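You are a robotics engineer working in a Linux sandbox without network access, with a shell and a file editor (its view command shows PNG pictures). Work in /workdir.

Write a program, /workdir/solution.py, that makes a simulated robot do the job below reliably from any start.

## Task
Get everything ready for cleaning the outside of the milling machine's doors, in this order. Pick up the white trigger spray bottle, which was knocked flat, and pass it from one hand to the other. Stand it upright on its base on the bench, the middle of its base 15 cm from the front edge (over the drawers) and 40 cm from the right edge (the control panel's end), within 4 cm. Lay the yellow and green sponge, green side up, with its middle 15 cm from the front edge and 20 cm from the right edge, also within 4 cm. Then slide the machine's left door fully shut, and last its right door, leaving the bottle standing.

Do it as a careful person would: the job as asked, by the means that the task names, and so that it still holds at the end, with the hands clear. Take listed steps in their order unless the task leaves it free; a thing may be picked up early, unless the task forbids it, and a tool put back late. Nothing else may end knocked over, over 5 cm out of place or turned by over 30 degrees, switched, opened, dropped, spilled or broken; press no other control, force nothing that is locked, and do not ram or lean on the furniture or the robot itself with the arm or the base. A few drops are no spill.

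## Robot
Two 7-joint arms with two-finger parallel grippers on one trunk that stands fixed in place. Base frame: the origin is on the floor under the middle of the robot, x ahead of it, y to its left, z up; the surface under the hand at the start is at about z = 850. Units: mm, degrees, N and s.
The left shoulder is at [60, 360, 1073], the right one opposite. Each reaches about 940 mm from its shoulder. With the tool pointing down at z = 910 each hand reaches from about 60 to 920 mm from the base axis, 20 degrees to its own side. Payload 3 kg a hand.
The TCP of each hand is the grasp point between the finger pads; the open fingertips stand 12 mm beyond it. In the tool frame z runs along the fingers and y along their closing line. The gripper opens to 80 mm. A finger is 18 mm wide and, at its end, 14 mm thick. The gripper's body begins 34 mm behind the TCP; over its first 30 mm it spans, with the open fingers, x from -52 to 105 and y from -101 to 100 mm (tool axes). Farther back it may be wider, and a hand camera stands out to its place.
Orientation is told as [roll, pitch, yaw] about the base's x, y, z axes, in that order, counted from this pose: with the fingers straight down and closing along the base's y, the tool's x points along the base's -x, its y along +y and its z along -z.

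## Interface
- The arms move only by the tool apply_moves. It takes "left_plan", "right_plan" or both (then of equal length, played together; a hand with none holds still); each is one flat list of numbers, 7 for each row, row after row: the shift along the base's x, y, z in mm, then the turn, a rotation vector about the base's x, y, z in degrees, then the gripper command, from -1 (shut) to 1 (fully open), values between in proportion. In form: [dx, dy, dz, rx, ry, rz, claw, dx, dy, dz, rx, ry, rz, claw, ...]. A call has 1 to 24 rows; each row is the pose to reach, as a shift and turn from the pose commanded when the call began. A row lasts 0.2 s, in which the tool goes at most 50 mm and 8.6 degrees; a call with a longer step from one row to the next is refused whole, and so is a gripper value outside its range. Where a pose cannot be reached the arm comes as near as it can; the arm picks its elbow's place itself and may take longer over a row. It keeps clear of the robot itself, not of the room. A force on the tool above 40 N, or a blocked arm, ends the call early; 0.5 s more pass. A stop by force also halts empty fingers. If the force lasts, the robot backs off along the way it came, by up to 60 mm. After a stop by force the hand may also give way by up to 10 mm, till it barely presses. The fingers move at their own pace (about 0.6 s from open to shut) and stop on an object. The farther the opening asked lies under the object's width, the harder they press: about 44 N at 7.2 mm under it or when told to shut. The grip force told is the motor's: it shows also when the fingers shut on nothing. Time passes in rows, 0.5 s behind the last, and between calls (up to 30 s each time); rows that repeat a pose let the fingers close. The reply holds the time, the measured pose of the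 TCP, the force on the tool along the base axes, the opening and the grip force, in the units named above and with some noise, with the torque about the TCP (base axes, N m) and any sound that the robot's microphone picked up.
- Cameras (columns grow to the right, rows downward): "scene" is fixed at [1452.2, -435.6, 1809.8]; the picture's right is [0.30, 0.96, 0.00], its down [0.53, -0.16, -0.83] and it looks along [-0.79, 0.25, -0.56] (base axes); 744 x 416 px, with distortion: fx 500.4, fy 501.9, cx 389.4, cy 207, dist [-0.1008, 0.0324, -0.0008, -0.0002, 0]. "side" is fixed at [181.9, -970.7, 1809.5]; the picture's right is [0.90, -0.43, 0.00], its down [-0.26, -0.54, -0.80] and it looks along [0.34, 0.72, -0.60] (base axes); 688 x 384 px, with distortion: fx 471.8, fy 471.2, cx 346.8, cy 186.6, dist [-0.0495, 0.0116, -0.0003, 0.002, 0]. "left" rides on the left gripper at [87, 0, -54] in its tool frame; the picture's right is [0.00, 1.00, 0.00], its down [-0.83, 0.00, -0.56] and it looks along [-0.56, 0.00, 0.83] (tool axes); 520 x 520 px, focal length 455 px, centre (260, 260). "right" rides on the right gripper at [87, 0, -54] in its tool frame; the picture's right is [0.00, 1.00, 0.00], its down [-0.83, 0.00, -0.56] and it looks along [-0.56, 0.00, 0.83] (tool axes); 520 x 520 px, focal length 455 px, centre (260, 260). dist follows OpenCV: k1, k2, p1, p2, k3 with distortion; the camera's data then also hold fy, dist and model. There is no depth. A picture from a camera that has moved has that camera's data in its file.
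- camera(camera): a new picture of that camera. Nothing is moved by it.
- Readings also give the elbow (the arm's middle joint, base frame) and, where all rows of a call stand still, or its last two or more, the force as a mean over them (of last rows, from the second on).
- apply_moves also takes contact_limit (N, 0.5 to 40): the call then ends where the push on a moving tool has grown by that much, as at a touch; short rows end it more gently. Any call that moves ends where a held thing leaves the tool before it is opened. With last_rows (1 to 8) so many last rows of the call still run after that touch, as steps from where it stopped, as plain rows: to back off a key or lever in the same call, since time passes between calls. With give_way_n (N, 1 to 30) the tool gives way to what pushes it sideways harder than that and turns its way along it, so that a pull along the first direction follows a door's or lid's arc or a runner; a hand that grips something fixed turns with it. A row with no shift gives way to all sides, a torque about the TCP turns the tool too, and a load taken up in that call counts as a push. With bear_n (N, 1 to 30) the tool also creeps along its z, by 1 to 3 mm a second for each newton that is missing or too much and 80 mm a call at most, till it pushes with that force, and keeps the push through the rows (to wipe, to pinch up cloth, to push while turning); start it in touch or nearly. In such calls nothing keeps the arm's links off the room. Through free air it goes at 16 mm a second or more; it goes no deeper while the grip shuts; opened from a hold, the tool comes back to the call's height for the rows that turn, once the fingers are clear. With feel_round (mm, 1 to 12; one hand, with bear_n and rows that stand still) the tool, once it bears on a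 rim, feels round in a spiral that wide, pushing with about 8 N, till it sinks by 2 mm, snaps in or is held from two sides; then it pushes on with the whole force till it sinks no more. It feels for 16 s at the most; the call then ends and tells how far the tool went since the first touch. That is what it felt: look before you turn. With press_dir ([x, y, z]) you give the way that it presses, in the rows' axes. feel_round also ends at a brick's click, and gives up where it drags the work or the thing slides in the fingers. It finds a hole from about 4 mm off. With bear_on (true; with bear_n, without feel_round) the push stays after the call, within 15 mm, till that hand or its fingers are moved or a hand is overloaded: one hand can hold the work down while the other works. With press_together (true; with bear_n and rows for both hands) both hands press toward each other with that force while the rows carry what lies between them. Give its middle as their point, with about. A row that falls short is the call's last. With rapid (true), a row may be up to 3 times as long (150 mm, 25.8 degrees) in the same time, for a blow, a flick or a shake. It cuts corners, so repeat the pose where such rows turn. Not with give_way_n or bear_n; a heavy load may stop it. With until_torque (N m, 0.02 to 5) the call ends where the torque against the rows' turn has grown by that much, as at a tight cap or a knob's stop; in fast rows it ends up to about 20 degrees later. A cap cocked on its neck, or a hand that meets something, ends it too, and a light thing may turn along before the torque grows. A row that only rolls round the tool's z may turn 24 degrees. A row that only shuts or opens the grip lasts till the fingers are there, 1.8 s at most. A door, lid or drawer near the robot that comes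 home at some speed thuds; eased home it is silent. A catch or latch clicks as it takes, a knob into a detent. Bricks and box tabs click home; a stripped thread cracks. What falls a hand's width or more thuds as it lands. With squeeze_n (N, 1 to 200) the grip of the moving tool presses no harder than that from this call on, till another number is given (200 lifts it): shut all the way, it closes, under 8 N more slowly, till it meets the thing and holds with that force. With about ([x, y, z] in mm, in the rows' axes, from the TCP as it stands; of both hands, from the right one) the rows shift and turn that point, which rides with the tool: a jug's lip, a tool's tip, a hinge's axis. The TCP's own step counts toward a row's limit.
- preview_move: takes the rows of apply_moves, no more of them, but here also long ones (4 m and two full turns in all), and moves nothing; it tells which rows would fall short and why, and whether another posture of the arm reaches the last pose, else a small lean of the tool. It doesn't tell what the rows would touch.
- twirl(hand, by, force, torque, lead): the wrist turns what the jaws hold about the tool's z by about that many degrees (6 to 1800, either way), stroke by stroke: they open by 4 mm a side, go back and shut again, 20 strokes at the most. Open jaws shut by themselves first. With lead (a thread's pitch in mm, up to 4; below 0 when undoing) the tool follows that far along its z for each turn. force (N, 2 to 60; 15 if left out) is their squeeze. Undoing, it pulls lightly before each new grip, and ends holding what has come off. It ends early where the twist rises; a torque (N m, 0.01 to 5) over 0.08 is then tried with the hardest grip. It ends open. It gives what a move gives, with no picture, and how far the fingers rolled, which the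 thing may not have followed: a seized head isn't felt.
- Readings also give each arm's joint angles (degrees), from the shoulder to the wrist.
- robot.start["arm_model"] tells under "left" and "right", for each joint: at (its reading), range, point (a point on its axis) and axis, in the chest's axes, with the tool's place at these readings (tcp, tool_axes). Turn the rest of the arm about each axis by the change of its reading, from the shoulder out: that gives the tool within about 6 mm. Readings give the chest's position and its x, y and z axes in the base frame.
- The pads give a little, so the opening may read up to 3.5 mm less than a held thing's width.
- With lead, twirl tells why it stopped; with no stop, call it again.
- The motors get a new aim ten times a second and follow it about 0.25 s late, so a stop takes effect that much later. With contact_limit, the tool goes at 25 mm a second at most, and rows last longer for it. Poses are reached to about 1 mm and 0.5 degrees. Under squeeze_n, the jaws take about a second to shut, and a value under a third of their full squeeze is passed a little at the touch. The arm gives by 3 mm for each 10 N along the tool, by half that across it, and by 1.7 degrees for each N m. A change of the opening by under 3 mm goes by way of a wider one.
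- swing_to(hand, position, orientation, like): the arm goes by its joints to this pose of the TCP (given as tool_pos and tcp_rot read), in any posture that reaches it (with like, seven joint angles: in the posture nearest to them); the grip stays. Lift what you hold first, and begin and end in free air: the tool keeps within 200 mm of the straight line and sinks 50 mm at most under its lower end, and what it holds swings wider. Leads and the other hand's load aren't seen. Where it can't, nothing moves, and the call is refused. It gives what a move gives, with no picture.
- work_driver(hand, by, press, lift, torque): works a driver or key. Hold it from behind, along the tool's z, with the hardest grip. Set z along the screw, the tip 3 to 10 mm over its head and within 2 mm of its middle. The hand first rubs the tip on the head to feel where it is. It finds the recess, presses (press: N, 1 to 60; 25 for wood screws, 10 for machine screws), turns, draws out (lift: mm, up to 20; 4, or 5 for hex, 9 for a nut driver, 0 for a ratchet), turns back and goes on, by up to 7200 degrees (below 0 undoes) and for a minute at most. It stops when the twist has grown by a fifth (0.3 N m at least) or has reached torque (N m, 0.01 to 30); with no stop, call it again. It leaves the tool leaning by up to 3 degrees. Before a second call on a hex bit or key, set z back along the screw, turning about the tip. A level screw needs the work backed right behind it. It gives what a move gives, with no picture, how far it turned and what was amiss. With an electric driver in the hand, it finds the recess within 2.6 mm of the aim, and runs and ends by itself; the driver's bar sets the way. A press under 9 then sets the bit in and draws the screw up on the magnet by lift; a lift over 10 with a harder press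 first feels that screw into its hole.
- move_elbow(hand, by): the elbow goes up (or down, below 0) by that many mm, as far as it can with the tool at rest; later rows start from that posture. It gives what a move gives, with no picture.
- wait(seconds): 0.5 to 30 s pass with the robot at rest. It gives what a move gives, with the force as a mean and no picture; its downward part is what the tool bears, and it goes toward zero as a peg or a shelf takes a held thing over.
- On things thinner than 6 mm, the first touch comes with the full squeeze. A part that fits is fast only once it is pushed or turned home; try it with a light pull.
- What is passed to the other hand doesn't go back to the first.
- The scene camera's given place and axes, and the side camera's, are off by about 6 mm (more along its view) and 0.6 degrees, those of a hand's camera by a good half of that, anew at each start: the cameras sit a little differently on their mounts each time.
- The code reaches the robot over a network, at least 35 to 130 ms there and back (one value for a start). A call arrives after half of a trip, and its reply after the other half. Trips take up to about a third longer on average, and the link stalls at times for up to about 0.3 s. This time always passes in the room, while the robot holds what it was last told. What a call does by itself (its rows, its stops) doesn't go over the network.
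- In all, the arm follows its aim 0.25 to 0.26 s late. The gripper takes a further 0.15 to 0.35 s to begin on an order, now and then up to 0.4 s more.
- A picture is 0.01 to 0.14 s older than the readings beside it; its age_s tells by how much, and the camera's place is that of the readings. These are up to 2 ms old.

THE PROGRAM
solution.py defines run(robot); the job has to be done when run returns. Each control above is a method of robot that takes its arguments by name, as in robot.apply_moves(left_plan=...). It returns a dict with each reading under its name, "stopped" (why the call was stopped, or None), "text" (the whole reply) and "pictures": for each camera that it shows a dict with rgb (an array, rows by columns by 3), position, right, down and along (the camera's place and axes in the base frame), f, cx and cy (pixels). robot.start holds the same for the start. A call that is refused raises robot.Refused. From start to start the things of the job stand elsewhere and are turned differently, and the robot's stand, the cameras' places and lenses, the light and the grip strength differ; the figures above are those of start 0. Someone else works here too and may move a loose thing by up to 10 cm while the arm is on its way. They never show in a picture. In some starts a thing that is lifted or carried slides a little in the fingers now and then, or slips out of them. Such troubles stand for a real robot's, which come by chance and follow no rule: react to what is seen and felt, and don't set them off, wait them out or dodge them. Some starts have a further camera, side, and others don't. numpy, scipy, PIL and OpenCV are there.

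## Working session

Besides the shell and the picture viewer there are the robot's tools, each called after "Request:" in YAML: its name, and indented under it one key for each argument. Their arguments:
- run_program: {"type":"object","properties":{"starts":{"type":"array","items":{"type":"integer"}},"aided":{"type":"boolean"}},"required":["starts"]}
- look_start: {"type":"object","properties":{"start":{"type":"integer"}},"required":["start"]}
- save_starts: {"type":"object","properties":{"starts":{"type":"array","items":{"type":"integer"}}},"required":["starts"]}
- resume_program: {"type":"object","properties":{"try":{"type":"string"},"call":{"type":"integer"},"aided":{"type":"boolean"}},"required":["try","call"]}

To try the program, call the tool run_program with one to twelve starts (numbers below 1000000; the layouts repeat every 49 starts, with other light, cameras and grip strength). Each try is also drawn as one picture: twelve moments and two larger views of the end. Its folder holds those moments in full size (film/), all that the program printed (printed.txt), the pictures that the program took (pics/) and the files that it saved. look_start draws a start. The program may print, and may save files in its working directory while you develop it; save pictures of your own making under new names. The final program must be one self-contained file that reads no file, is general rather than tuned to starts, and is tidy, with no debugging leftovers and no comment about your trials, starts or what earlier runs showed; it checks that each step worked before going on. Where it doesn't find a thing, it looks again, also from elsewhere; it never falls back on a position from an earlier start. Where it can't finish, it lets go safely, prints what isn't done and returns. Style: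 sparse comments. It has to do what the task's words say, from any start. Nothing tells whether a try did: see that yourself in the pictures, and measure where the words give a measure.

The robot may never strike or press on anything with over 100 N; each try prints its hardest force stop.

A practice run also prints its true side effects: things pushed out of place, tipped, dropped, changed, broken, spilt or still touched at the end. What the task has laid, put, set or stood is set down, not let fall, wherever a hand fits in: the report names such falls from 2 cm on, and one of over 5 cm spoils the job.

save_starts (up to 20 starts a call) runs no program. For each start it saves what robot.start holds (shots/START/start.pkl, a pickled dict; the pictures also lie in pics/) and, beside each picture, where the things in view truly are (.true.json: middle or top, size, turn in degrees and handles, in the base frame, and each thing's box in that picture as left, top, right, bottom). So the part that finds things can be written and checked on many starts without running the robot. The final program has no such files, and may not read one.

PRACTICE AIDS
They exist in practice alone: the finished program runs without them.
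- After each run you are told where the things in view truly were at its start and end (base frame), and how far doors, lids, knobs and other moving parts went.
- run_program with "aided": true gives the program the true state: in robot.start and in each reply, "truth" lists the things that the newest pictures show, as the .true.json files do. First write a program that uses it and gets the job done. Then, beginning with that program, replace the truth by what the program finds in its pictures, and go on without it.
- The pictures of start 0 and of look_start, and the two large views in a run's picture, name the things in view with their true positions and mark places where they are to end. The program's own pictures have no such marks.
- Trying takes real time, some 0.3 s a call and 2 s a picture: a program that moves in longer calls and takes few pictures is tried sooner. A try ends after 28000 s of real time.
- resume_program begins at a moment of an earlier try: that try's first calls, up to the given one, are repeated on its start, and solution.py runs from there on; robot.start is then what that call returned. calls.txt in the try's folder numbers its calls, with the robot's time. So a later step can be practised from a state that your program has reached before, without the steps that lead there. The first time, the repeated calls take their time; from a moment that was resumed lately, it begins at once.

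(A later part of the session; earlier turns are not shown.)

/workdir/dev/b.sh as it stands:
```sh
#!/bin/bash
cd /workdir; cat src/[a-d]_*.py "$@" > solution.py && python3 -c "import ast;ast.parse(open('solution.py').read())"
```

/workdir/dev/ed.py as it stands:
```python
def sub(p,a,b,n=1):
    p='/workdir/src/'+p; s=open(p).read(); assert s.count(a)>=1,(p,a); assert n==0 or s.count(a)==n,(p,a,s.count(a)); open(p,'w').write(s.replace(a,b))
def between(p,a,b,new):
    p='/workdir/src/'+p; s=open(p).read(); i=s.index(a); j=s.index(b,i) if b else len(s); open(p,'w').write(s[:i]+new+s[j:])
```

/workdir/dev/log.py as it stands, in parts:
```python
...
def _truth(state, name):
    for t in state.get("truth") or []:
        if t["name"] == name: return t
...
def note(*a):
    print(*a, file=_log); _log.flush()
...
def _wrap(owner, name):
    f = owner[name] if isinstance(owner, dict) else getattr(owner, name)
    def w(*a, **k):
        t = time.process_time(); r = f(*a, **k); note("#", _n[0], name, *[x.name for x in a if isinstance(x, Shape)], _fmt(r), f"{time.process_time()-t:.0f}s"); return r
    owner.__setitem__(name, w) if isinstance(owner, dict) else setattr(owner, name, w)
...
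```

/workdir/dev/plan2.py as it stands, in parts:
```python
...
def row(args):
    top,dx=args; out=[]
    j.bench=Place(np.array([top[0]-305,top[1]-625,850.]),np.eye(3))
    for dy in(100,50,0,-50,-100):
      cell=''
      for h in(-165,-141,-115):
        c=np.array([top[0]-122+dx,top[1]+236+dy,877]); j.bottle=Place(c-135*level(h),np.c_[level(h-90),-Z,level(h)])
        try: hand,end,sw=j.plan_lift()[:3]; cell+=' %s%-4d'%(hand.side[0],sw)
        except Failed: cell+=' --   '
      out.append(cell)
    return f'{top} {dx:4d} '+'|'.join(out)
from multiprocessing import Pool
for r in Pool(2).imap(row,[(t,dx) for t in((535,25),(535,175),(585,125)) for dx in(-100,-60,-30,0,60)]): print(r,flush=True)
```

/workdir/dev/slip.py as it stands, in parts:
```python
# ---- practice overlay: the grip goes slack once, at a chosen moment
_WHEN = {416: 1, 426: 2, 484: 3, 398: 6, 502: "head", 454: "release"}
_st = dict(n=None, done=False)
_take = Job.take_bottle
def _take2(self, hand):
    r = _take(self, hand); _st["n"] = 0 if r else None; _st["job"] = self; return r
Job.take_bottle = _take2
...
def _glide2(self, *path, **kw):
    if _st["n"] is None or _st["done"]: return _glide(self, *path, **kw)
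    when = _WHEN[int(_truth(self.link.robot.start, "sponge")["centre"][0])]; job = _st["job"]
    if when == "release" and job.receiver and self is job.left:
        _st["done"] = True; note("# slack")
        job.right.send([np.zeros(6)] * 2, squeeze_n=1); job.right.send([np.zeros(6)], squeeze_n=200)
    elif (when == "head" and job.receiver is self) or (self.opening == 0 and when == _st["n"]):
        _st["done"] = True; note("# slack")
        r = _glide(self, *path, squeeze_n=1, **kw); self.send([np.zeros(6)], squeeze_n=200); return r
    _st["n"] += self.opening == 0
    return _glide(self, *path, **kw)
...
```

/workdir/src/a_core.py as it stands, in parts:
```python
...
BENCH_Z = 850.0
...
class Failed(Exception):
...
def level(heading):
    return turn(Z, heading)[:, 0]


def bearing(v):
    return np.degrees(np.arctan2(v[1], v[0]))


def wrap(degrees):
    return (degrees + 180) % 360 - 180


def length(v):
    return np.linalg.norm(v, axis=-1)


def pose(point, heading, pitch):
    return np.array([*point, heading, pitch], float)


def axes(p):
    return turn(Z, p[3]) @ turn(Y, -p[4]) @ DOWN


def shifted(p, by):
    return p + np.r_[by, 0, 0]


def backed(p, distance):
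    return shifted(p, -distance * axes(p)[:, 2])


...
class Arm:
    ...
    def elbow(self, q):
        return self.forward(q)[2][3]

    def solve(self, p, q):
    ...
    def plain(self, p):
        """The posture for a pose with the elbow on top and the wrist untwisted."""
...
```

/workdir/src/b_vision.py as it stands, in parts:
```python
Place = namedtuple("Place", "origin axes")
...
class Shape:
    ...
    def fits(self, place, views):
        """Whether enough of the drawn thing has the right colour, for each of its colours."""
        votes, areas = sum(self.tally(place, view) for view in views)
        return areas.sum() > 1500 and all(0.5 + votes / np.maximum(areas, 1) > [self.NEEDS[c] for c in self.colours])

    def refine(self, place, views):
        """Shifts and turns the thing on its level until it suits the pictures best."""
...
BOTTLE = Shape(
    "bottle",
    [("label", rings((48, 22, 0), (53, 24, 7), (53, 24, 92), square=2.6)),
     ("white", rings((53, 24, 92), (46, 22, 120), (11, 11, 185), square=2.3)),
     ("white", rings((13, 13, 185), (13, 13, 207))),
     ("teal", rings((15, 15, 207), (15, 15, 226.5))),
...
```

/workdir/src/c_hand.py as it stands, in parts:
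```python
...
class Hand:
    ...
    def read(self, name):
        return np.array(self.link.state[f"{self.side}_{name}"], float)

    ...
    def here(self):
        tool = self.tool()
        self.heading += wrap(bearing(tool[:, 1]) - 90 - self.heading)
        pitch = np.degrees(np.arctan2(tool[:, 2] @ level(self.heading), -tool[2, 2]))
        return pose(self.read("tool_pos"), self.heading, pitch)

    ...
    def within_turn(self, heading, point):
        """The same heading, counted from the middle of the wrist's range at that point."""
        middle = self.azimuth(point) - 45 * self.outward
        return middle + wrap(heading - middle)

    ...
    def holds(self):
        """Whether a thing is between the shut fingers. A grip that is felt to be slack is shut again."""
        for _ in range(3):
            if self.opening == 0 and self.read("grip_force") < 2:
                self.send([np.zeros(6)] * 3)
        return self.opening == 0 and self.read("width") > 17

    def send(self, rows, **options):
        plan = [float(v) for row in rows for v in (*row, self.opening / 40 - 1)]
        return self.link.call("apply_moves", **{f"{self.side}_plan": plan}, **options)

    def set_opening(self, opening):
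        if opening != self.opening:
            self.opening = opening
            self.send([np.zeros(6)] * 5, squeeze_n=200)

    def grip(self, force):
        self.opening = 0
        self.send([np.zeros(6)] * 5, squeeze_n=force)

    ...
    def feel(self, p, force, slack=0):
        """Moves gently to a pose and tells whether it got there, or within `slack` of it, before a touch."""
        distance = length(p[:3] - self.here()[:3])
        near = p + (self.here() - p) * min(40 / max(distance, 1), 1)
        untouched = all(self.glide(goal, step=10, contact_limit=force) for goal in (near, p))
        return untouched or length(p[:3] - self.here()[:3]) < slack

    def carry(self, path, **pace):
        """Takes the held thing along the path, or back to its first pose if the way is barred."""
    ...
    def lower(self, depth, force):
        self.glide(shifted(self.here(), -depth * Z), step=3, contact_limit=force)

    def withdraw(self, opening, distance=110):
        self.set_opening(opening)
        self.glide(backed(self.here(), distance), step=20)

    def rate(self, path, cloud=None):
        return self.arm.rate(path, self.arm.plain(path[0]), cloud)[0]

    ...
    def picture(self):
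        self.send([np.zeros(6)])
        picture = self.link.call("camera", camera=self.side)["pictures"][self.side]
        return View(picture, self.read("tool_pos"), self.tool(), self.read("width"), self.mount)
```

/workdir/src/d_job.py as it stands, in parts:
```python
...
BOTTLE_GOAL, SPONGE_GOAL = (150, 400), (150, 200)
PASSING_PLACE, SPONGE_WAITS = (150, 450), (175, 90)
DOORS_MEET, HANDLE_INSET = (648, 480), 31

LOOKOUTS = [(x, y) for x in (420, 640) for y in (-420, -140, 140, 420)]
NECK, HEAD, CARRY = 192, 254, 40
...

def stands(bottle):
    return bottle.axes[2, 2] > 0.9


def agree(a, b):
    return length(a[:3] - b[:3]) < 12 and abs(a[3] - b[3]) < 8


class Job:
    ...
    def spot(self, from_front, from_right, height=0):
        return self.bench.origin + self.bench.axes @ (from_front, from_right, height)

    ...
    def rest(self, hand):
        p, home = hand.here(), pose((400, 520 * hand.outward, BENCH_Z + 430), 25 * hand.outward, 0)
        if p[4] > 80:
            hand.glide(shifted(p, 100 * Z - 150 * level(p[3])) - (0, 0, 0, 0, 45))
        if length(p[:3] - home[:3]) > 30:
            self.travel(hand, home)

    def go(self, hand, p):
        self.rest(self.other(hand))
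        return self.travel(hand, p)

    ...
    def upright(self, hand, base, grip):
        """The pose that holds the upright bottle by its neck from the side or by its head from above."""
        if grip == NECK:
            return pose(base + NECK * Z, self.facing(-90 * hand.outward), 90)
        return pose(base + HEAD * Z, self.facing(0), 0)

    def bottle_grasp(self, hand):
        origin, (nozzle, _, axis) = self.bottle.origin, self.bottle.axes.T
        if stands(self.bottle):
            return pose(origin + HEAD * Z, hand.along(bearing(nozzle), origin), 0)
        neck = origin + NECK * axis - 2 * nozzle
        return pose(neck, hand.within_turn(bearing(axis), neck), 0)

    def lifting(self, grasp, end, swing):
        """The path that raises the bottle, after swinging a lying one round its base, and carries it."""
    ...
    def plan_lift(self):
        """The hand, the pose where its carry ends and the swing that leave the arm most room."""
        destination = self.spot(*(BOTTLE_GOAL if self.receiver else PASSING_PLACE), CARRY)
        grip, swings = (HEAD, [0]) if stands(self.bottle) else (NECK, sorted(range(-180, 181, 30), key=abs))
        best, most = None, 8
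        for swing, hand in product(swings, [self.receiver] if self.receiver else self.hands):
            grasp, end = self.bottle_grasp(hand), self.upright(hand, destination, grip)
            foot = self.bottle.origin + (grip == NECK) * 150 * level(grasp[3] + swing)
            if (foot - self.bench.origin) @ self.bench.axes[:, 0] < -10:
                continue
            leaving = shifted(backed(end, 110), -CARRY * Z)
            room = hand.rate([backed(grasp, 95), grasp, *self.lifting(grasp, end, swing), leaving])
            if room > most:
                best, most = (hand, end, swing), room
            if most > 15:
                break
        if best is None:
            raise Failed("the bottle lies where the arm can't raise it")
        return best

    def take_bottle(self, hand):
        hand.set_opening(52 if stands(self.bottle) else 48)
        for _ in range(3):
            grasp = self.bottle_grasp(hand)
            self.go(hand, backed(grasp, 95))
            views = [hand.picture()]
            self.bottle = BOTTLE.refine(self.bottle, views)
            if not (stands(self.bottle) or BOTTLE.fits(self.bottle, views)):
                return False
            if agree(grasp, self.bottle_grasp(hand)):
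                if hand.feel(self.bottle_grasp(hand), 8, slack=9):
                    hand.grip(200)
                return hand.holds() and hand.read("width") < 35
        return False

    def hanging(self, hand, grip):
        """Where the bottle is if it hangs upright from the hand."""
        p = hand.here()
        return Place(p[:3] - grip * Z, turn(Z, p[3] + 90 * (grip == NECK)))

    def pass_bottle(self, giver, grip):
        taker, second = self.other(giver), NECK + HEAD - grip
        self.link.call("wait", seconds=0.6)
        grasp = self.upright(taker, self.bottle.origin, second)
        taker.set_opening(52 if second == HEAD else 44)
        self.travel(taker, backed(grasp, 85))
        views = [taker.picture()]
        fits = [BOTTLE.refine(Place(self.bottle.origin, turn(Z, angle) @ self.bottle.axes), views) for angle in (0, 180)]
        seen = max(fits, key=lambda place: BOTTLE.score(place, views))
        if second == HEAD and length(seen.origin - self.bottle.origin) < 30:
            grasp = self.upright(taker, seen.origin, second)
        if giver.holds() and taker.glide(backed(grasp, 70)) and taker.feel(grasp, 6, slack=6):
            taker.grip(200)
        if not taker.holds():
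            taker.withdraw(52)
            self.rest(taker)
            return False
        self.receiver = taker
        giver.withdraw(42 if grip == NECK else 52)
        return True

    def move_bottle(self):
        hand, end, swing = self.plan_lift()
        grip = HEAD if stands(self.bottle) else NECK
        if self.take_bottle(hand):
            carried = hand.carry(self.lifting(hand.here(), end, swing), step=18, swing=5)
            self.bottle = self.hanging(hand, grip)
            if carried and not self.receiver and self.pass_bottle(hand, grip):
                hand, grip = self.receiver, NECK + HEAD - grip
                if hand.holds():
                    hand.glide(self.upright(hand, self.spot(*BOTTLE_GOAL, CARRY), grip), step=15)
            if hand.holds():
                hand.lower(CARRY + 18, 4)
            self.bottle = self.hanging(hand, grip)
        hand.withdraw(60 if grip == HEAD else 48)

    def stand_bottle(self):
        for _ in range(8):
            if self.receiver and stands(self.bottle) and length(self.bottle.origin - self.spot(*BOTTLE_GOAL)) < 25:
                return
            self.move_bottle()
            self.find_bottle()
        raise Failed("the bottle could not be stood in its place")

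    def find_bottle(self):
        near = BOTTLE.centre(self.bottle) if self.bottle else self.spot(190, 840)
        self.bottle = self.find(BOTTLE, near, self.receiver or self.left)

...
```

```bash
cd /workdir; cat > dev/plan3.py <<'E'
import pickle,sys,time
exec(''.join(open('/workdir/src/'+f).read() for f in('a_core.py','b_vision.py','c_hand.py','d_job.py')))
class R: start=pickle.load(open('/workdir/shots/0/start.pkl','rb'))
j=Job(R); h=j.left; A=h.arm
j.bench=Place(np.array([535-305,175-625,850.]),np.eye(3))
for dx,dy in((0,0),(-40,0),(-70,0),(-100,0),(-70,70),(-70,-70)):
    c=np.array([413+dx,411+dy,877]); j.bottle=Place(c-135*level(-141),np.c_[level(-231),-Z,level(-141)])
    g=j.bottle_grasp(h); end=j.upright(h,j.spot(*PASSING_PLACE,CARRY),NECK)
    print(dx,dy,g.round(),round(length((g[:3]-A.shoulder)[:2])))
    for s in(-70,-40,0,40,70):
        q=A.plain(backed(g,95)+(60,0,0,0,0)); q[4]+=s; q[2]-=s
        for _ in range(4): q,e=A.solve(backed(g,95),q)
        r1,q1=A.rate([backed(g,95),g],q); r2,q2=A.rate([g,*j.lifting(g,end,0)],q1)
        print('   ',s,round(r1),q1.round().astype(int),A.elbow(q1).round(),round(r2),q2.round().astype(int))
E
python3 dev/plan3.py
```

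```text
0 0 [ 370.  374.  877. -141.    0.] 310
    -70 10 [  16  -18  -23  172  -16   25 -133] [  46.  397. 1397.] 11 [  50  -15  -20  155  112   67 -146]
    -40 9 [  -4  -17    2  172    2   24 -145] [  48.  356. 1399.] 10 [  20  -14    9  155  115   74 -144]
    0 9 [  -2  -17    0  172    0   24 -143] [  48.  360. 1399.] 10 [  23  -14    6  155  114   73 -144]
    40 9 [   0  -17   -3  172   -2   24 -142] [  48.  364. 1399.] 10 [  26  -14    4  155  114   73 -144]
    70 10 [ -19  -17   21  172   14   25 -153] [  49.  326. 1398.] 11 [   1  -16   28  156  117   78 -142]
-40 0 [ 330.  374.  877. -141.    0.] 270
    -70 6 [  46  -46  -69  174  -64   48 -103] [ -28.  561. 1315.] 6 [ 103  -39  -68  152  103   40 -155]
    -40 -22 [  14  -43  -23  174  -22   47 -129] [ -86.  431. 1356.] 6 [ 101  -37  -67  153  104   42 -155]
    0 -26 [   8  -41  -15  174  -14   45 -135] [ -85.  401. 1363.] 6 [  99  -34  -65  153  104   44 -154]
    40 -21 [  15  -43  -25  174  -23   47 -128] [ -86.  436. 1355.] 6 [ 101  -37  -67  153  104   42 -155]
    70 6 [ -52  -46   69  174   64   48 -185] [  -7.  151. 1315.] 6 [ -37  -35   65  158  127   97 -132]
-70 0 [ 300.  374.  877. -141.    0.] 240
    -70 -26 [ 48 -99 -90 174 -90  99 -96] [ -86.  648. 1024.] -22 [ 50 -99 -82 174 -82 100 -95]
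    -40 -26 [ 48 -99 -90 174 -90  99 -96] [ -86.  648. 1024.] -22 [ 50 -99 -82 174 -82 100 -95]
    0 -26 [ 48 -99 -90 174 -90  99 -96] [ -86.  648. 1024.] -22 [ 50 -99 -82 174 -82 100 -95]
    40 -26 [ -55  -99   90  174   90   99 -193] [ -53.   57. 1024.] -22 [ -56  -99   82  174   82  100 -193]
    70 -26 [ -55  -99   90  174   90   99 -193] [ -53.   57. 1024.] -22 [ -56  -99   82  174   82  100 -193]
-100 0 [ 270.  374.  877. -141.    0.] 210
    -70 -46 [ 43 -99 -67 174 -67 100 -98] [-118.  633. 1055.] -72 [  39  -99  -80  174  -79   99 -100]
    -40 -46 [ 43 -99 -67 174 -67 100 -98] [-118.  633. 1055.] -72 [  39  -99  -80  174  -79   99 -100]
    0 -46 [ 43 -99 -67 174 -67 100 -98] [-118.  633. 1055.] -72 [  39  -99  -80  174  -79   99 -100]
    40 -46 [ -51  -99   67  174   67  100 -191] [ -82.   66. 1055.] -72 [ -46  -99   80  174   79   99 -189]
    70 -46 [ -51  -99   67  174   67  100 -191] [ -82.   66. 1055.] -72 [ -46  -99   80  174   79   99 -189]
-70 70 [ 300.  444.  877. -141.    0.] 254
    -70 -6 [  36  -90  -87  174  -87   91 -111] [-149.  611. 1075.] 6 [ 118  -90  -85  162   16  -11 -101]
    -40 -6 [  36  -90  -87  174  -87   91 -111] [-149.  611. 1075.] 6 [ 118  -90  -85  162   16  -11 -101]
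    0 -6 [  36  -90  -87  174  -87   91 -111] [-149.  611. 1075.] 6 [ 118  -90  -85  162   16  -11 -101]
    40 -6 [  36  -90  -87  174  -87   91 -111] [-149.  611. 1075.] 6 [ 118  -90  -85  162   16  -11 -101]
    70 -7 [ -73  -83   85  174   84   83 -209] [  50.   37. 1121.] -5 [ -49  -65   79  161  150  117 -112]
-70 -70 [ 300.  304.  877. -141.    0.] 247
    -70 -17 [ 66 -99 -89 174 -90  99 -79] [  11.  679. 1026.] -12 [118 -88 -92 162 -13 -11 -78]
    -40 -17 [ 66 -99 -89 174 -90  99 -79] [  11.  679. 1026.] -12 [118 -88 -92 162 -13 -11 -78]
    0 -17 [ -40  -99   89  174   90   99 -177] [-126.   96. 1026.] -12 [ -49  -65   79  161  151  117 -112]
    40 -17 [ -40  -99   89  174   90   99 -177] [-126.   96. 1026.] -12 [ -49  -65   79  161  151  117 -112]
    70 -17 [ -40  -99   89  174   90   99 -177] [-126.   96. 1026.] -12 [ -49  -65   79  161  151  117 -112]
```

```bash
cd /workdir; python3 - <<'E'
import sys; sys.path.insert(0,'dev')
from ed import *
sub('d_job.py','''PASSING_PLACE, SPONGE_WAITS = (150, 450), (175, 90)
''','''PASSING_PLACE, SPONGE_WAITS = (150, 450), (175, 90)
OPEN_PLACES = [(170, 620), (200, 450)]
''')
sub('d_job.py','''

def stands(bottle):''','''
# Holds for dragging the lying bottle by its neck: the hand's turn from the bottle's axis, and its pitch.
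STANCES = [(0, 0), (180, 0), (180, -10), (180, 12)]


def stands(bottle):''')
sub('d_job.py','''    def bottle_grasp(self, hand):''','''    def bottle_hands(self):
        return [self.receiver] if self.receiver else self.hands

    def bottle_grasp(self, hand, stance=STANCES[0]):''')
sub('d_job.py','''        return pose(neck, hand.within_turn(bearing(axis), neck), 0)''','''        return pose(neck, hand.within_turn(bearing(axis) + stance[0], neck), stance[1])''')
sub('d_job.py','''product(swings, [self.receiver] if self.receiver else self.hands)''','''product(swings, self.bottle_hands())''')
sub('d_job.py','''        if best is None:
            raise Failed("the bottle lies where the arm can't raise it")
        return best
''','''        return best

    def dragging(self, grasp, place):
        """The path on which the lying bottle trails after its neck to a place."""
        path, axis = [shifted(grasp, 20 * Z)], self.bottle.axes[:, 2]
        for neck in np.linspace(path[0][:3], self.spot(*place, path[0][2] - BENCH_Z), 7)[1:]:
            trailing = neck - path[-1][:3] + NECK * axis
            path.append(pose(neck, path[-1][3] + wrap(bearing(trailing) - bearing(axis)), grasp[4]))
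            axis = trailing / length(trailing)
        return path

    def plan_drag(self):
        for place, stance, hand in product(OPEN_PLACES, STANCES, self.bottle_hands()) if not stands(self.bottle) else ():
            grasp = self.bottle_grasp(hand, stance)
            path = self.dragging(grasp, place)
            if length(path[-1][:3] - grasp[:3]) > 90 and hand.rate([backed(grasp, 95), grasp, *path]) > 8:
                return hand, stance, place
        raise Failed("the bottle is out of the arm's reach")
''')
between('d_job.py','    def take_bottle(self, hand):','    def hanging(','''    def take_bottle(self, hand, stance=STANCES[0]):
        hand.set_opening(52 if stands(self.bottle) else 48)
        for _ in range(3):
            expected = self.bottle_grasp(hand, stance)
            self.go(hand, backed(expected, 95))
            views = [hand.picture()]
            self.bottle = BOTTLE.refine(self.bottle, views)
            if not (stands(self.bottle) or BOTTLE.fits(self.bottle, views)):
                return False
            grasp = self.bottle_grasp(hand, stance)
            if agree(expected, grasp):
                if hand.feel(grasp, 8, slack=9):
                    hand.grip(200)
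                return hand.holds() and hand.read("width") < 35
        return False

    def drag_bottle(self, hand, stance, place):
        """Draws a bottle that can't be raised where it lies into the open."""
        if self.take_bottle(hand, stance):
            hand.carry(self.dragging(hand.here(), place), step=15, swing=5)
            if hand.holds():
                hand.lower(22, 4)
            self.bottle = Place(hand.here()[:3] - NECK * self.bottle.axes[:, 2], self.bottle.axes)
        hand.withdraw(48)

''')
between('d_job.py','        if not taker.holds():\n            taker.withdraw(52)','        grip = HEAD if stands(self.bottle) else NECK\n        if self.take_bottle','''        if taker.holds():
            giver.set_opening(42 if grip == NECK else 52)
            if taker.holds():
                giver.withdraw(giver.opening)
                self.receiver = taker
                return True
            # It has slipped onto the giver's open fingers, which now let it down.
            giver.lower(CARRY, 14)
        taker.withdraw(52)
        self.rest(taker)
        return False

    def move_bottle(self, hand, end, swing):
''')
sub('d_job.py','''            self.move_bottle()
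            self.find_bottle()''','''            plan = self.plan_lift()
            if plan:
                self.move_bottle(*plan)
            else:
                self.drag_bottle(*self.plan_drag())
            self.find_bottle()''')
s=open('dev/plan2.py').read()
s=s.replace("""        try: hand,end,sw=j.plan_lift()[:3]; cell+=' %s%-4d'%(hand.side[0],sw)
""","""        try:
            p=j.plan_lift()
            if p: cell+=' %s%-4d'%(p[0].side[0],p[2]); continue
            hand,st,pl=j.plan_drag(); e=j.dragging(j.bottle_grasp(hand,st),pl)[-1]; a=e[3]-st[0]
            j.bottle=Place(np.r_[e[:2],877]-NECK*level(a),np.c_[level(a-90),-Z,level(a)]); p=j.plan_lift()
            cell+=' D%s%d%s '%(hand.side[0],STANCES.index(st),p[0].side[0] if p else '!')
""").replace("(-100,-60,-30,0,60)","(-100,-70,-35,0)").replace(",(585,125))",")")
open('dev/plan2.py','w').write(s)
E
time OMP_NUM_THREADS=1 python3 dev/plan2.py
```

```text
(535, 25) -100  Dr1l  Dr1l  Dr1l | Dr1l  Dr1l  Dr1l | r-30  r-60  Dr1l | r0    r-30  r-60 | r0    r-30  l0   
(535, 25)  -70  Dr1l  Dr1l  Dr1l | Dr1l  Dr1l  Dr1l | r-30  Dr1l  Dr1l | r-30  r-60  l0   | r0    l0    l0   
(535, 25)  -35  Dr1l  Dr1l  Dr1l | Dr1l  Dr1l  l0   | Dr0l  l0    l0   | r-30  l0    l0   | l0    l0    l0   
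(535, 25)    0  Dr0l  l0    l0   | Dr0l  l0    l0   | l0    l0    l0   | l0    l0    l0   | l0    l0    l0   
(535, 175) -100  --    --    Dr3l | Dr3l  Dr3l  Dr1l | Dr0l  Dr1l  Dr1l | Dr0l  Dr1l  Dr1l | Dr0l  Dr0l  Dr1l 
(535, 175)  -70  --    --    --   | --    Dr3l  Dr3l | Dr0l  Dr0l  Dr1l | Dr0l  Dr0l  Dr1l | Dr0l  Dr0l  Dr1l 
(535, 175)  -35  Dl2l  Dl2l  l0   | Dl2l  Dl2l  Dl2l | Dr0l  Dr0l  Dr1l | Dr0l  Dr0l  Dr0l | Dr0l  Dr0l  l0   
(535, 175)    0  l0    l0    l0   | l0    l0    l0   | Dl2l  l0    l0   | Dr0l  l0    l0   | Dr0l  l0    l0   
real	0m48.159s
user	1m10.280s
sys	0m0.198s
```

```bash
cd /workdir; python3 - <<'E'
s=open('dev/slip.py').read()
s=s.replace('{416: 1, 426: 2, 484: 3, 398: 6, 502: "head", 454: "release"}','{416: ("right", 1), 426: 2, 398: ("left", 2), 491: ("right", 3), 454: "release"}')
s=s.replace('def _take2(self, hand):\n    r = _take(self, hand)','def _take2(self, hand, *a):\n    r = _take(self, hand, *a)')
s=s.replace('''    if when == "release" and job.receiver and self is job.left:
        _st["done"] = True; note("# slack")
        job.right.send([np.zeros(6)] * 2, squeeze_n=1); job.right.send([np.zeros(6)], squeeze_n=200)
    elif (when''','''    if (when''')
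s+='''
_case = lambda link: _WHEN[int(_truth(link.robot.start, "sponge")["centre"][0])]
_open = Hand.set_opening
def _open2(self, opening):
    _open(self, opening)
    if opening == 42 and _case(self.link) == "release" and not _st["done"]:
        _st["done"] = True; note("# slack"); job = _st["job"]
        job.right.send([np.zeros(6)] * 2, squeeze_n=1); job.right.send([np.zeros(6)], squeeze_n=200)
Hand.set_opening = _open2
_pl = Job.plan_lift
def _pl2(self):
    c = _case(self.link)
    if isinstance(c, tuple) and not _st["done"]:
        _st["done"] = True; note("# slack"); self.drag_bottle(getattr(self, c[0]), STANCES[c[1]], OPEN_PLACES[0]); self.find_bottle()
    return _pl(self)
Job.plan_lift = _pl2
_wrap(Job, "plan_drag")
'''
open('dev/slip.py','w').write(s)
E
dev/b.sh dev/log.py dev/slip.py
```

```text
(no output)
```

Request:
run_program:
  starts: [0,1,3,44,12]
  aided: true

```text
start 0: the program ran to its end; ended at 237 s after 149 calls; force stops 0; side effects: none; picture: runs/026_start0/film.png
truly, at the start (base frame, mm): spray bottle middle [413.0, 311.0, 877.0], turned -51.0 degrees; loading bench top [535.0, 75.0, 850.0], turned -90.0 degrees; sponge middle [416.0, 57.0, 866.0]; left sliding door middle [969.0, 491.0, 1372.0], slid to 353.0 (shut 0.0, open 353.0); right sliding door middle [969.0, -626.0, 1372.0], slid to 353.0 (shut 0.0, open 353.0)
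truly, at the end (base frame, mm): spray bottle middle [376.0, -148.0, 985.0], turned 0.0 degrees; loading bench top [535.0, 75.0, 850.0], turned -90.0 degrees; sponge middle [400.0, -456.0, 866.0]; left sliding door middle [969.0, 491.0, 1372.0], slid to 353.0 (shut 0.0, open 353.0); right sliding door middle [969.0, -626.0, 1372.0], slid to 353.0 (shut 0.0, open 353.0); spray bottle trigger middle [340.0, -148.0, 1075.0], turned to -0.0 degrees (shut 0.0, open 20.0); scrap tin middle [560.0, 610.0, 880.0], turned -90.0 degrees
truly, parts that move: left sliding door slides from 0 (shut) to 353 (open) mm: 353 at the start, 353 to 353 on the way, 353 at the end; right sliding door slides from 0 (shut) to 353 (open) mm: 353 at the start, 353 to 353 on the way, 353 at the end; chuck lever turns from 0 (shut) to 100 (open) degrees: 90.2 at the start, 90.2 to 90.2 on the way, 90.2 at the end; right chuck jaw slides from 0 (shut) to 10 (open) mm: 7.9 at the start, 7.9 to 7.9 on the way, 7.9 at the end; left chuck jaw slides from 0 (shut) to 10 (open) mm: 7.9 at the start, 7.9 to 7.9 on the way, 7.9 at the end; rear chuck jaw slides from 0 (shut) to 10 (open) mm: 7.9 at the start, 7.9 to 7.9 on the way, 7.9 at the end; spray bottle trigger turns from 0 (shut) to 20 (open) degrees: -0 at the start, -0 to -0 on the way, -0 at the end; air valve lever turns from 0 (shut) to 90 (open) degrees: 90 at the start, 90 to 90 on the way, 90 at the end

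start 1: the program ran to its end; ended at 194 s after 123 calls; force stops 0; side effects: none; picture: runs/026_start1/film.png
truly, at the start (base frame, mm): spray bottle middle [413.0, 361.0, 877.0], turned -51.0 degrees; loading bench top [535.0, 125.0, 850.0], turned -90.0 degrees; sponge middle [426.0, 169.0, 866.0]; left sliding door middle [969.0, 541.0, 1372.0], slid to 353.0 (shut 0.0, open 353.0); right sliding door middle [969.0, -577.0, 1372.0], slid to 353.0 (shut 0.0, open 353.0)
truly, at the end (base frame, mm): spray bottle middle [373.0, -97.0, 985.0], turned 0.0 degrees; loading bench top [535.0, 125.0, 850.0], turned -90.0 degrees; sponge middle [402.0, -408.0, 866.0]; left sliding door middle [969.0, 541.0, 1372.0], slid to 353.0 (shut 0.0, open 353.0); right sliding door middle [969.0, -577.0, 1372.0], slid to 353.0 (shut 0.0, open 353.0); left chuck jaw middle [618.0, 398.0, 911.0], slid to 7.9 (shut 0.0, open 10.0)
truly, parts that move: left sliding door slides from 0 (shut) to 353 (open) mm: 353 at the start, 353 to 353 on the way, 353 at the end; right sliding door slides from 0 (shut) to 353 (open) mm: 353 at the start, 353 to 353 on the way, 353 at the end; chuck lever turns from 0 (shut) to 100 (open) degrees: 90.2 at the start, 90.2 to 90.2 on the way, 90.2 at the end; right chuck jaw slides from 0 (shut) to 10 (open) mm: 7.9 at the start, 7.9 to 7.9 on the way, 7.9 at the end; rear chuck jaw slides from 0 (shut) to 10 (open) mm: 7.9 at the start, 7.9 to 7.9 on the way, 7.9 at the end; left chuck jaw slides from 0 (shut) to 10 (open) mm: 7.9 at the start, 7.9 to 7.9 on the way, 7.9 at the end; spray bottle trigger turns from 0 (shut) to 20 (open) degrees: -0 at the start, -0 to -0 on the way, -0 at the end; air valve lever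 turns from 0 (shut) to 90 (open) degrees: 90 at the start, 90 to 90 on the way, 90 at the end

start 3: the program ran to its end; ended at 231 s after 148 calls; force stops 0; side effects: none; picture: runs/026_start3/film.png
truly, at the start (base frame, mm): spray bottle middle [413.0, 361.0, 877.0], turned -51.0 degrees; loading bench top [535.0, 125.0, 850.0], turned -90.0 degrees; sponge middle [398.0, 46.0, 866.0]; left sliding door middle [969.0, 541.0, 1372.0], slid to 353.0 (shut 0.0, open 353.0); right sliding door middle [969.0, -576.0, 1372.0], slid to 353.0 (shut 0.0, open 353.0)
truly, at the end (base frame, mm): spray bottle middle [378.0, -98.0, 985.0], turned 0.0 degrees; loading bench top [535.0, 125.0, 850.0], turned -90.0 degrees; sponge middle [401.0, -406.0, 866.0]; left sliding door middle [969.0, 541.0, 1372.0], slid to 353.0 (shut 0.0, open 353.0); right sliding door middle [969.0, -576.0, 1372.0], slid to 353.0 (shut 0.0, open 353.0); left chuck jaw middle [618.0, 398.0, 911.0], slid to 7.9 (shut 0.0, open 10.0)
truly, parts that move: left sliding door slides from 0 (shut) to 353 (open) mm: 353 at the start, 353 to 353 on the way, 353 at the end; right sliding door slides from 0 (shut) to 353 (open) mm: 353 at the start, 353 to 353 on the way, 353 at the end; chuck lever turns from 0 (shut) to 100 (open) degrees: 90.2 at the start, 90.2 to 90.2 on the way, 90.2 at the end; right chuck jaw slides from 0 (shut) to 10 (open) mm: 7.9 at the start, 7.9 to 7.9 on the way, 7.9 at the end; rear chuck jaw slides from 0 (shut) to 10 (open) mm: 7.9 at the start, 7.9 to 7.9 on the way, 7.9 at the end; left chuck jaw slides from 0 (shut) to 10 (open) mm: 7.9 at the start, 7.9 to 7.9 on the way, 7.9 at the end; spray bottle trigger turns from 0 (shut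) to 20 (open) degrees: -0 at the start, -0 to -0 on the way, -0 at the end; air valve lever turns from 0 (shut) to 90 (open) degrees: 90 at the start, 90 to 90 on the way, 90 at the end

start 44: the program ran to its end; ended at 249 s after 154 calls; force stops 0; side effects: none; picture: runs/026_start44/film.png
truly, at the start (base frame, mm): spray bottle middle [413.0, 411.0, 877.0], turned -51.0 degrees; loading bench top [535.0, 175.0, 850.0], turned -90.0 degrees; sponge middle [491.0, 47.0, 866.0]; left sliding door middle [969.0, 591.0, 1372.0], slid to 353.0 (shut 0.0, open 353.0); right sliding door middle [969.0, -526.0, 1372.0], slid to 353.0 (shut 0.0, open 353.0)
truly, at the end (base frame, mm): spray bottle middle [375.0, -48.0, 985.0], turned 0.0 degrees; loading bench top [535.0, 175.0, 850.0], turned -90.0 degrees; sponge middle [399.0, -359.0, 866.0]; left sliding door middle [969.0, 591.0, 1372.0], slid to 353.0 (shut 0.0, open 353.0); right sliding door middle [969.0, -526.0, 1372.0], slid to 353.0 (shut 0.0, open 353.0); left chuck jaw middle [618.0, 448.0, 911.0], slid to 7.9 (shut 0.0, open 10.0); chuck lever middle [539.0, 351.0, 896.0], turned to 90.2 degrees (shut 0.0, open 100.0); round aluminium slug middle [640.0, 410.0, 917.0], turned -87.0 degrees
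truly, parts that move: left sliding door slides from 0 (shut) to 353 (open) mm: 353 at the start, 353 to 353 on the way, 353 at the end; right sliding door slides from 0 (shut) to 353 (open) mm: 353 at the start, 353 to 353 on the way, 353 at the end; chuck lever turns from 0 (shut) to 100 (open) degrees: 90.2 at the start, 90.2 to 90.2 on the way, 90.2 at the end; right chuck jaw slides from 0 (shut) to 10 (open) mm: 7.9 at the start, 7.9 to 7.9 on the way, 7.9 at the end; rear chuck jaw slides from 0 (shut) to 10 (open) mm: 7.9 at the start, 7.9 to 7.9 on the way, 7.9 at the end; left chuck jaw slides from 0 (shut) to 10 (open) mm: 7.9 at the start, 7.9 to 7.9 on the way, 7.9 at the end; spray bottle trigger turns from 0 (shut) to 20 (open) degrees: -0 at the start, -0 to -0 on the way, -0 at the end; vise switch turns from 0 (shut) to 90 (open) degrees: 0 at the start, 0 to 0 on the way, 0 at the end

start 12: the program ran to its end; ended at 211 s after 126 calls; force stops 0; side effects: none; picture: runs/026_start12/film.png
truly, at the start (base frame, mm): spray bottle middle [463.0, 311.0, 877.0], turned -51.0 degrees; loading bench top [585.0, 75.0, 850.0], turned -90.0 degrees; sponge middle [454.0, 67.0, 866.0]; left sliding door middle [1019.0, 491.0, 1372.0], slid to 353.0 (shut 0.0, open 353.0); right sliding door middle [1019.0, -627.0, 1372.0], slid to 353.0 (shut 0.0, open 353.0)
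truly, at the end (base frame, mm): spray bottle middle [423.0, -147.0, 985.0], turned 0.0 degrees; loading bench top [585.0, 75.0, 850.0], turned -90.0 degrees; sponge middle [452.0, -459.0, 866.0]; left sliding door middle [1019.0, 491.0, 1372.0], slid to 353.0 (shut 0.0, open 353.0); right sliding door middle [1019.0, -627.0, 1372.0], slid to 353.0 (shut 0.0, open 353.0); spray bottle trigger middle [387.0, -147.0, 1075.0], turned to -0.0 degrees (shut 0.0, open 20.0)
truly, parts that move: left sliding door slides from 0 (shut) to 353 (open) mm: 353 at the start, 353 to 353 on the way, 353 at the end; right sliding door slides from 0 (shut) to 353 (open) mm: 353 at the start, 353 to 353 on the way, 353 at the end; chuck lever turns from 0 (shut) to 100 (open) degrees: 90.2 at the start, 90.2 to 90.2 on the way, 90.2 at the end; right chuck jaw slides from 0 (shut) to 10 (open) mm: 7.9 at the start, 7.9 to 7.9 on the way, 7.9 at the end; left chuck jaw slides from 0 (shut) to 10 (open) mm: 7.9 at the start, 7.9 to 7.9 on the way, 7.9 at the end; rear chuck jaw slides from 0 (shut) to 10 (open) mm: 7.9 at the start, 7.9 to 7.9 on the way, 7.9 at the end; spray bottle trigger turns from 0 (shut) to 20 (open) degrees: -0 at the start, -0 to -0 on the way, -0 at the end; air valve lever turns from 0 (shut) to 90 (open) degrees: 90 at the start, 90 to 90 on the way, 90 at the end
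```

```bash
cd /workdir; ls; cat dev/b.sh; wc -l src/*.py; cat src/a_core.py
```

```text
dev
pics
runs
shots
solution.py
src
start0
#!/bin/bash
cd /workdir; cat src/[a-d]_*.py "$@" > solution.py && python3 -c "import ast;ast.parse(open('solution.py').read())"
  160 src/a_core.py
  291 src/b_vision.py
  137 src/c_hand.py
  412 src/d_job.py
 1000 total
"""Stand the spray bottle, lay the sponge beside it and shut the mill's doors.

A hand's pose is (x, y, z, heading, pitch): its fingers point `pitch` degrees up from straight
down, toward `heading`, and close along a level line. Units are mm, degrees and N.
"""
from collections import namedtuple
from functools import cached_property
from itertools import combinations, product

import cv2
import numpy as np
from scipy.optimize import least_squares, minimize
from scipy.spatial.transform import Rotation

X, Y, Z = np.eye(3)
DOWN = np.diag([-1.0, 1.0, -1.0])
BENCH_Z = 850.0
CAMERA_AT = np.array([87.0, 0.0, -54.0])
CAMERA_TILT = 34.0

# Fingers, body, bracket and camera of a gripper, as boxes in its tool frame.
HAND_BOXES = np.array([[[-9, -54, -34], [9, 54, 12]], [[-31, -101, -100], [31, 101, -34]],
                       [[-52, -18, -100], [0, 18, -34]], [[0, -25, -110], [105, 25, -36]]], float)


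class Failed(Exception):
    pass


def turn(axis, degrees):
    x, y, z = axis
    cross, angle = np.array([[0, -z, y], [z, 0, -x], [-y, x, 0]]), np.radians(degrees)
    return np.eye(3) + np.sin(angle) * cross + (1 - np.cos(angle)) * cross @ cross


def level(heading):
    return turn(Z, heading)[:, 0]


def bearing(v):
    return np.degrees(np.arctan2(v[1], v[0]))


def wrap(degrees):
    return (degrees + 180) % 360 - 180


def length(v):
    return np.linalg.norm(v, axis=-1)


def pose(point, heading, pitch):
    return np.array([*point, heading, pitch], float)


def axes(p):
    return turn(Z, p[3]) @ turn(Y, -p[4]) @ DOWN


def shifted(p, by):
    return p + np.r_[by, 0, 0]


def backed(p, distance):
    return shifted(p, -distance * axes(p)[:, 2])


def viewpoint(target, distance, heading, tilt):
    """The pose from which the hand's camera, `tilt` from straight down, sees the target."""
    p = pose(target, heading, tilt - CAMERA_TILT)
    return shifted(p, -distance * axes(pose(target, heading, tilt))[:, 2] - axes(p) @ CAMERA_AT)


def subdivide(path, step, swing):
    rows = []
    for a, b in zip(path, path[1:]):
        n = max(length(b[:3] - a[:3]) / step, length(b[3:] - a[3:]) / swing, 1)
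        rows += list(np.linspace(a, b, int(np.ceil(n)) + 1)[1:])
    return rows


class Arm:
    """Foresees an arm's postures and how near they come to things."""

    def __init__(self, start, side):
        model, chest = start["arm_model"][side], np.array(start["chest position"])
        self.zero = np.array(model["at"])
        self.axes = np.array(model["axis"]) / length(np.array(model["axis"]))[:, None]
        self.points = np.array(model["point"]) + chest
        self.tcp, self.tool = np.array(model["tcp"]) + chest, np.array(model["tool_axes"]).T
        self.low, self.high = np.array(model["range"], float).T
        self.shoulder = self.points[0]

    def forward(self, q):
        rot, shift, points, directions = np.eye(3), np.zeros(3), [], []
        for point, axis, angle in zip(self.points, self.axes, q - self.zero):
            points.append(rot @ point + shift)
            directions.append(rot @ axis)
            step = turn(directions[-1], angle)
            rot, shift = step @ rot, step @ (shift - points[-1]) + points[-1]
        return rot @ self.tcp + shift, rot @ self.tool, np.array(points), np.array(directions)

    def elbow(self, q):
        return self.forward(q)[2][3]

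    def solve(self, p, q):
        want = axes(p)
        for _ in range(25):
            tcp, tool, points, directions = self.forward(q)
            error = np.r_[p[:3] - tcp, 100 * np.cross(tool.T, want.T).sum(0)]
            if length(error) < 0.5:
                break
            jacobian = np.vstack([np.cross(directions, tcp - points).T, 200 * directions.T])
            free = np.clip(np.minimum(q - self.low, self.high - q) / 12, 0.02, 1)
            step = np.linalg.solve(jacobian * free @ jacobian.T + 100 * np.eye(6), error)
            step = np.degrees(free * (jacobian.T @ step))
            q = np.clip(q + step * 15 / max(15, np.abs(step).max()), self.low, self.high)
        return q, length(error)

    def plain(self, p):
        """The posture for a pose with the elbow on top and the wrist untwisted."""
        toward = bearing(p[:3] - self.shoulder)
        q = np.array([toward * np.sign(self.axes[0][2]), 0, 0, 100, 0, 100, 0])
        tcp, tool = self.forward(q)[:2]
        q[6] = (toward - p[3]) * np.sign(self.axes[0][2])
        for row in subdivide([pose(tcp, p[3], 0), p], 80, 20):
            q = self.solve(row, q)[0]
        return q

    def gap(self, q, cloud):
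        tcp, tool, points, directions = self.forward(q)
        shoulder, elbow, wrist, flange = points[[0, 3, 5, 6]]
        over_flange = flange - 107 * tool[:, 2]
        links = [(shoulder, points[2], 68), (elbow - 55 * directions[3], elbow + 55 * directions[3], 62),
                 (wrist - 384 * np.sign((wrist - elbow) @ directions[4]) * directions[4], wrist, 66),
                 (wrist - 70 * directions[5], wrist + 70 * directions[5], 58), (wrist, over_flange, 58),
                 (over_flange - 25 * tool[:, 2], flange - 40 * tool[:, 2], 58)]
        gaps = []
        for a, b, radius in links:
            share = np.clip((cloud - a) @ (b - a) / ((b - a) @ (b - a)), 0, 1)
            gaps.append(length(cloud - a - share[:, None] * (b - a)).min() - radius)
        local = (cloud - tcp) @ tool
        for low, high in HAND_BOXES:
            outside = np.maximum(low - local, local - high)
            gaps.append((length(np.maximum(outside, 0)) + np.minimum(outside.max(1), 0)).min())
        return min(gaps)

    def rate(self, path, q, cloud=None):
        """The least room along a path, in mm to the cloud or twice the degrees to a joint's end."""
        room = np.inf
        for row in subdivide(path, 45, 15):
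            q, error = self.solve(row, q)
            room = min(room, 6 + 2 * np.minimum(q - self.low, self.high - q).min() if error < 3 else -error)
            if cloud is not None:
                room = min(room, self.gap(q, cloud))
            if room < -20:
                break
        return room, q
```

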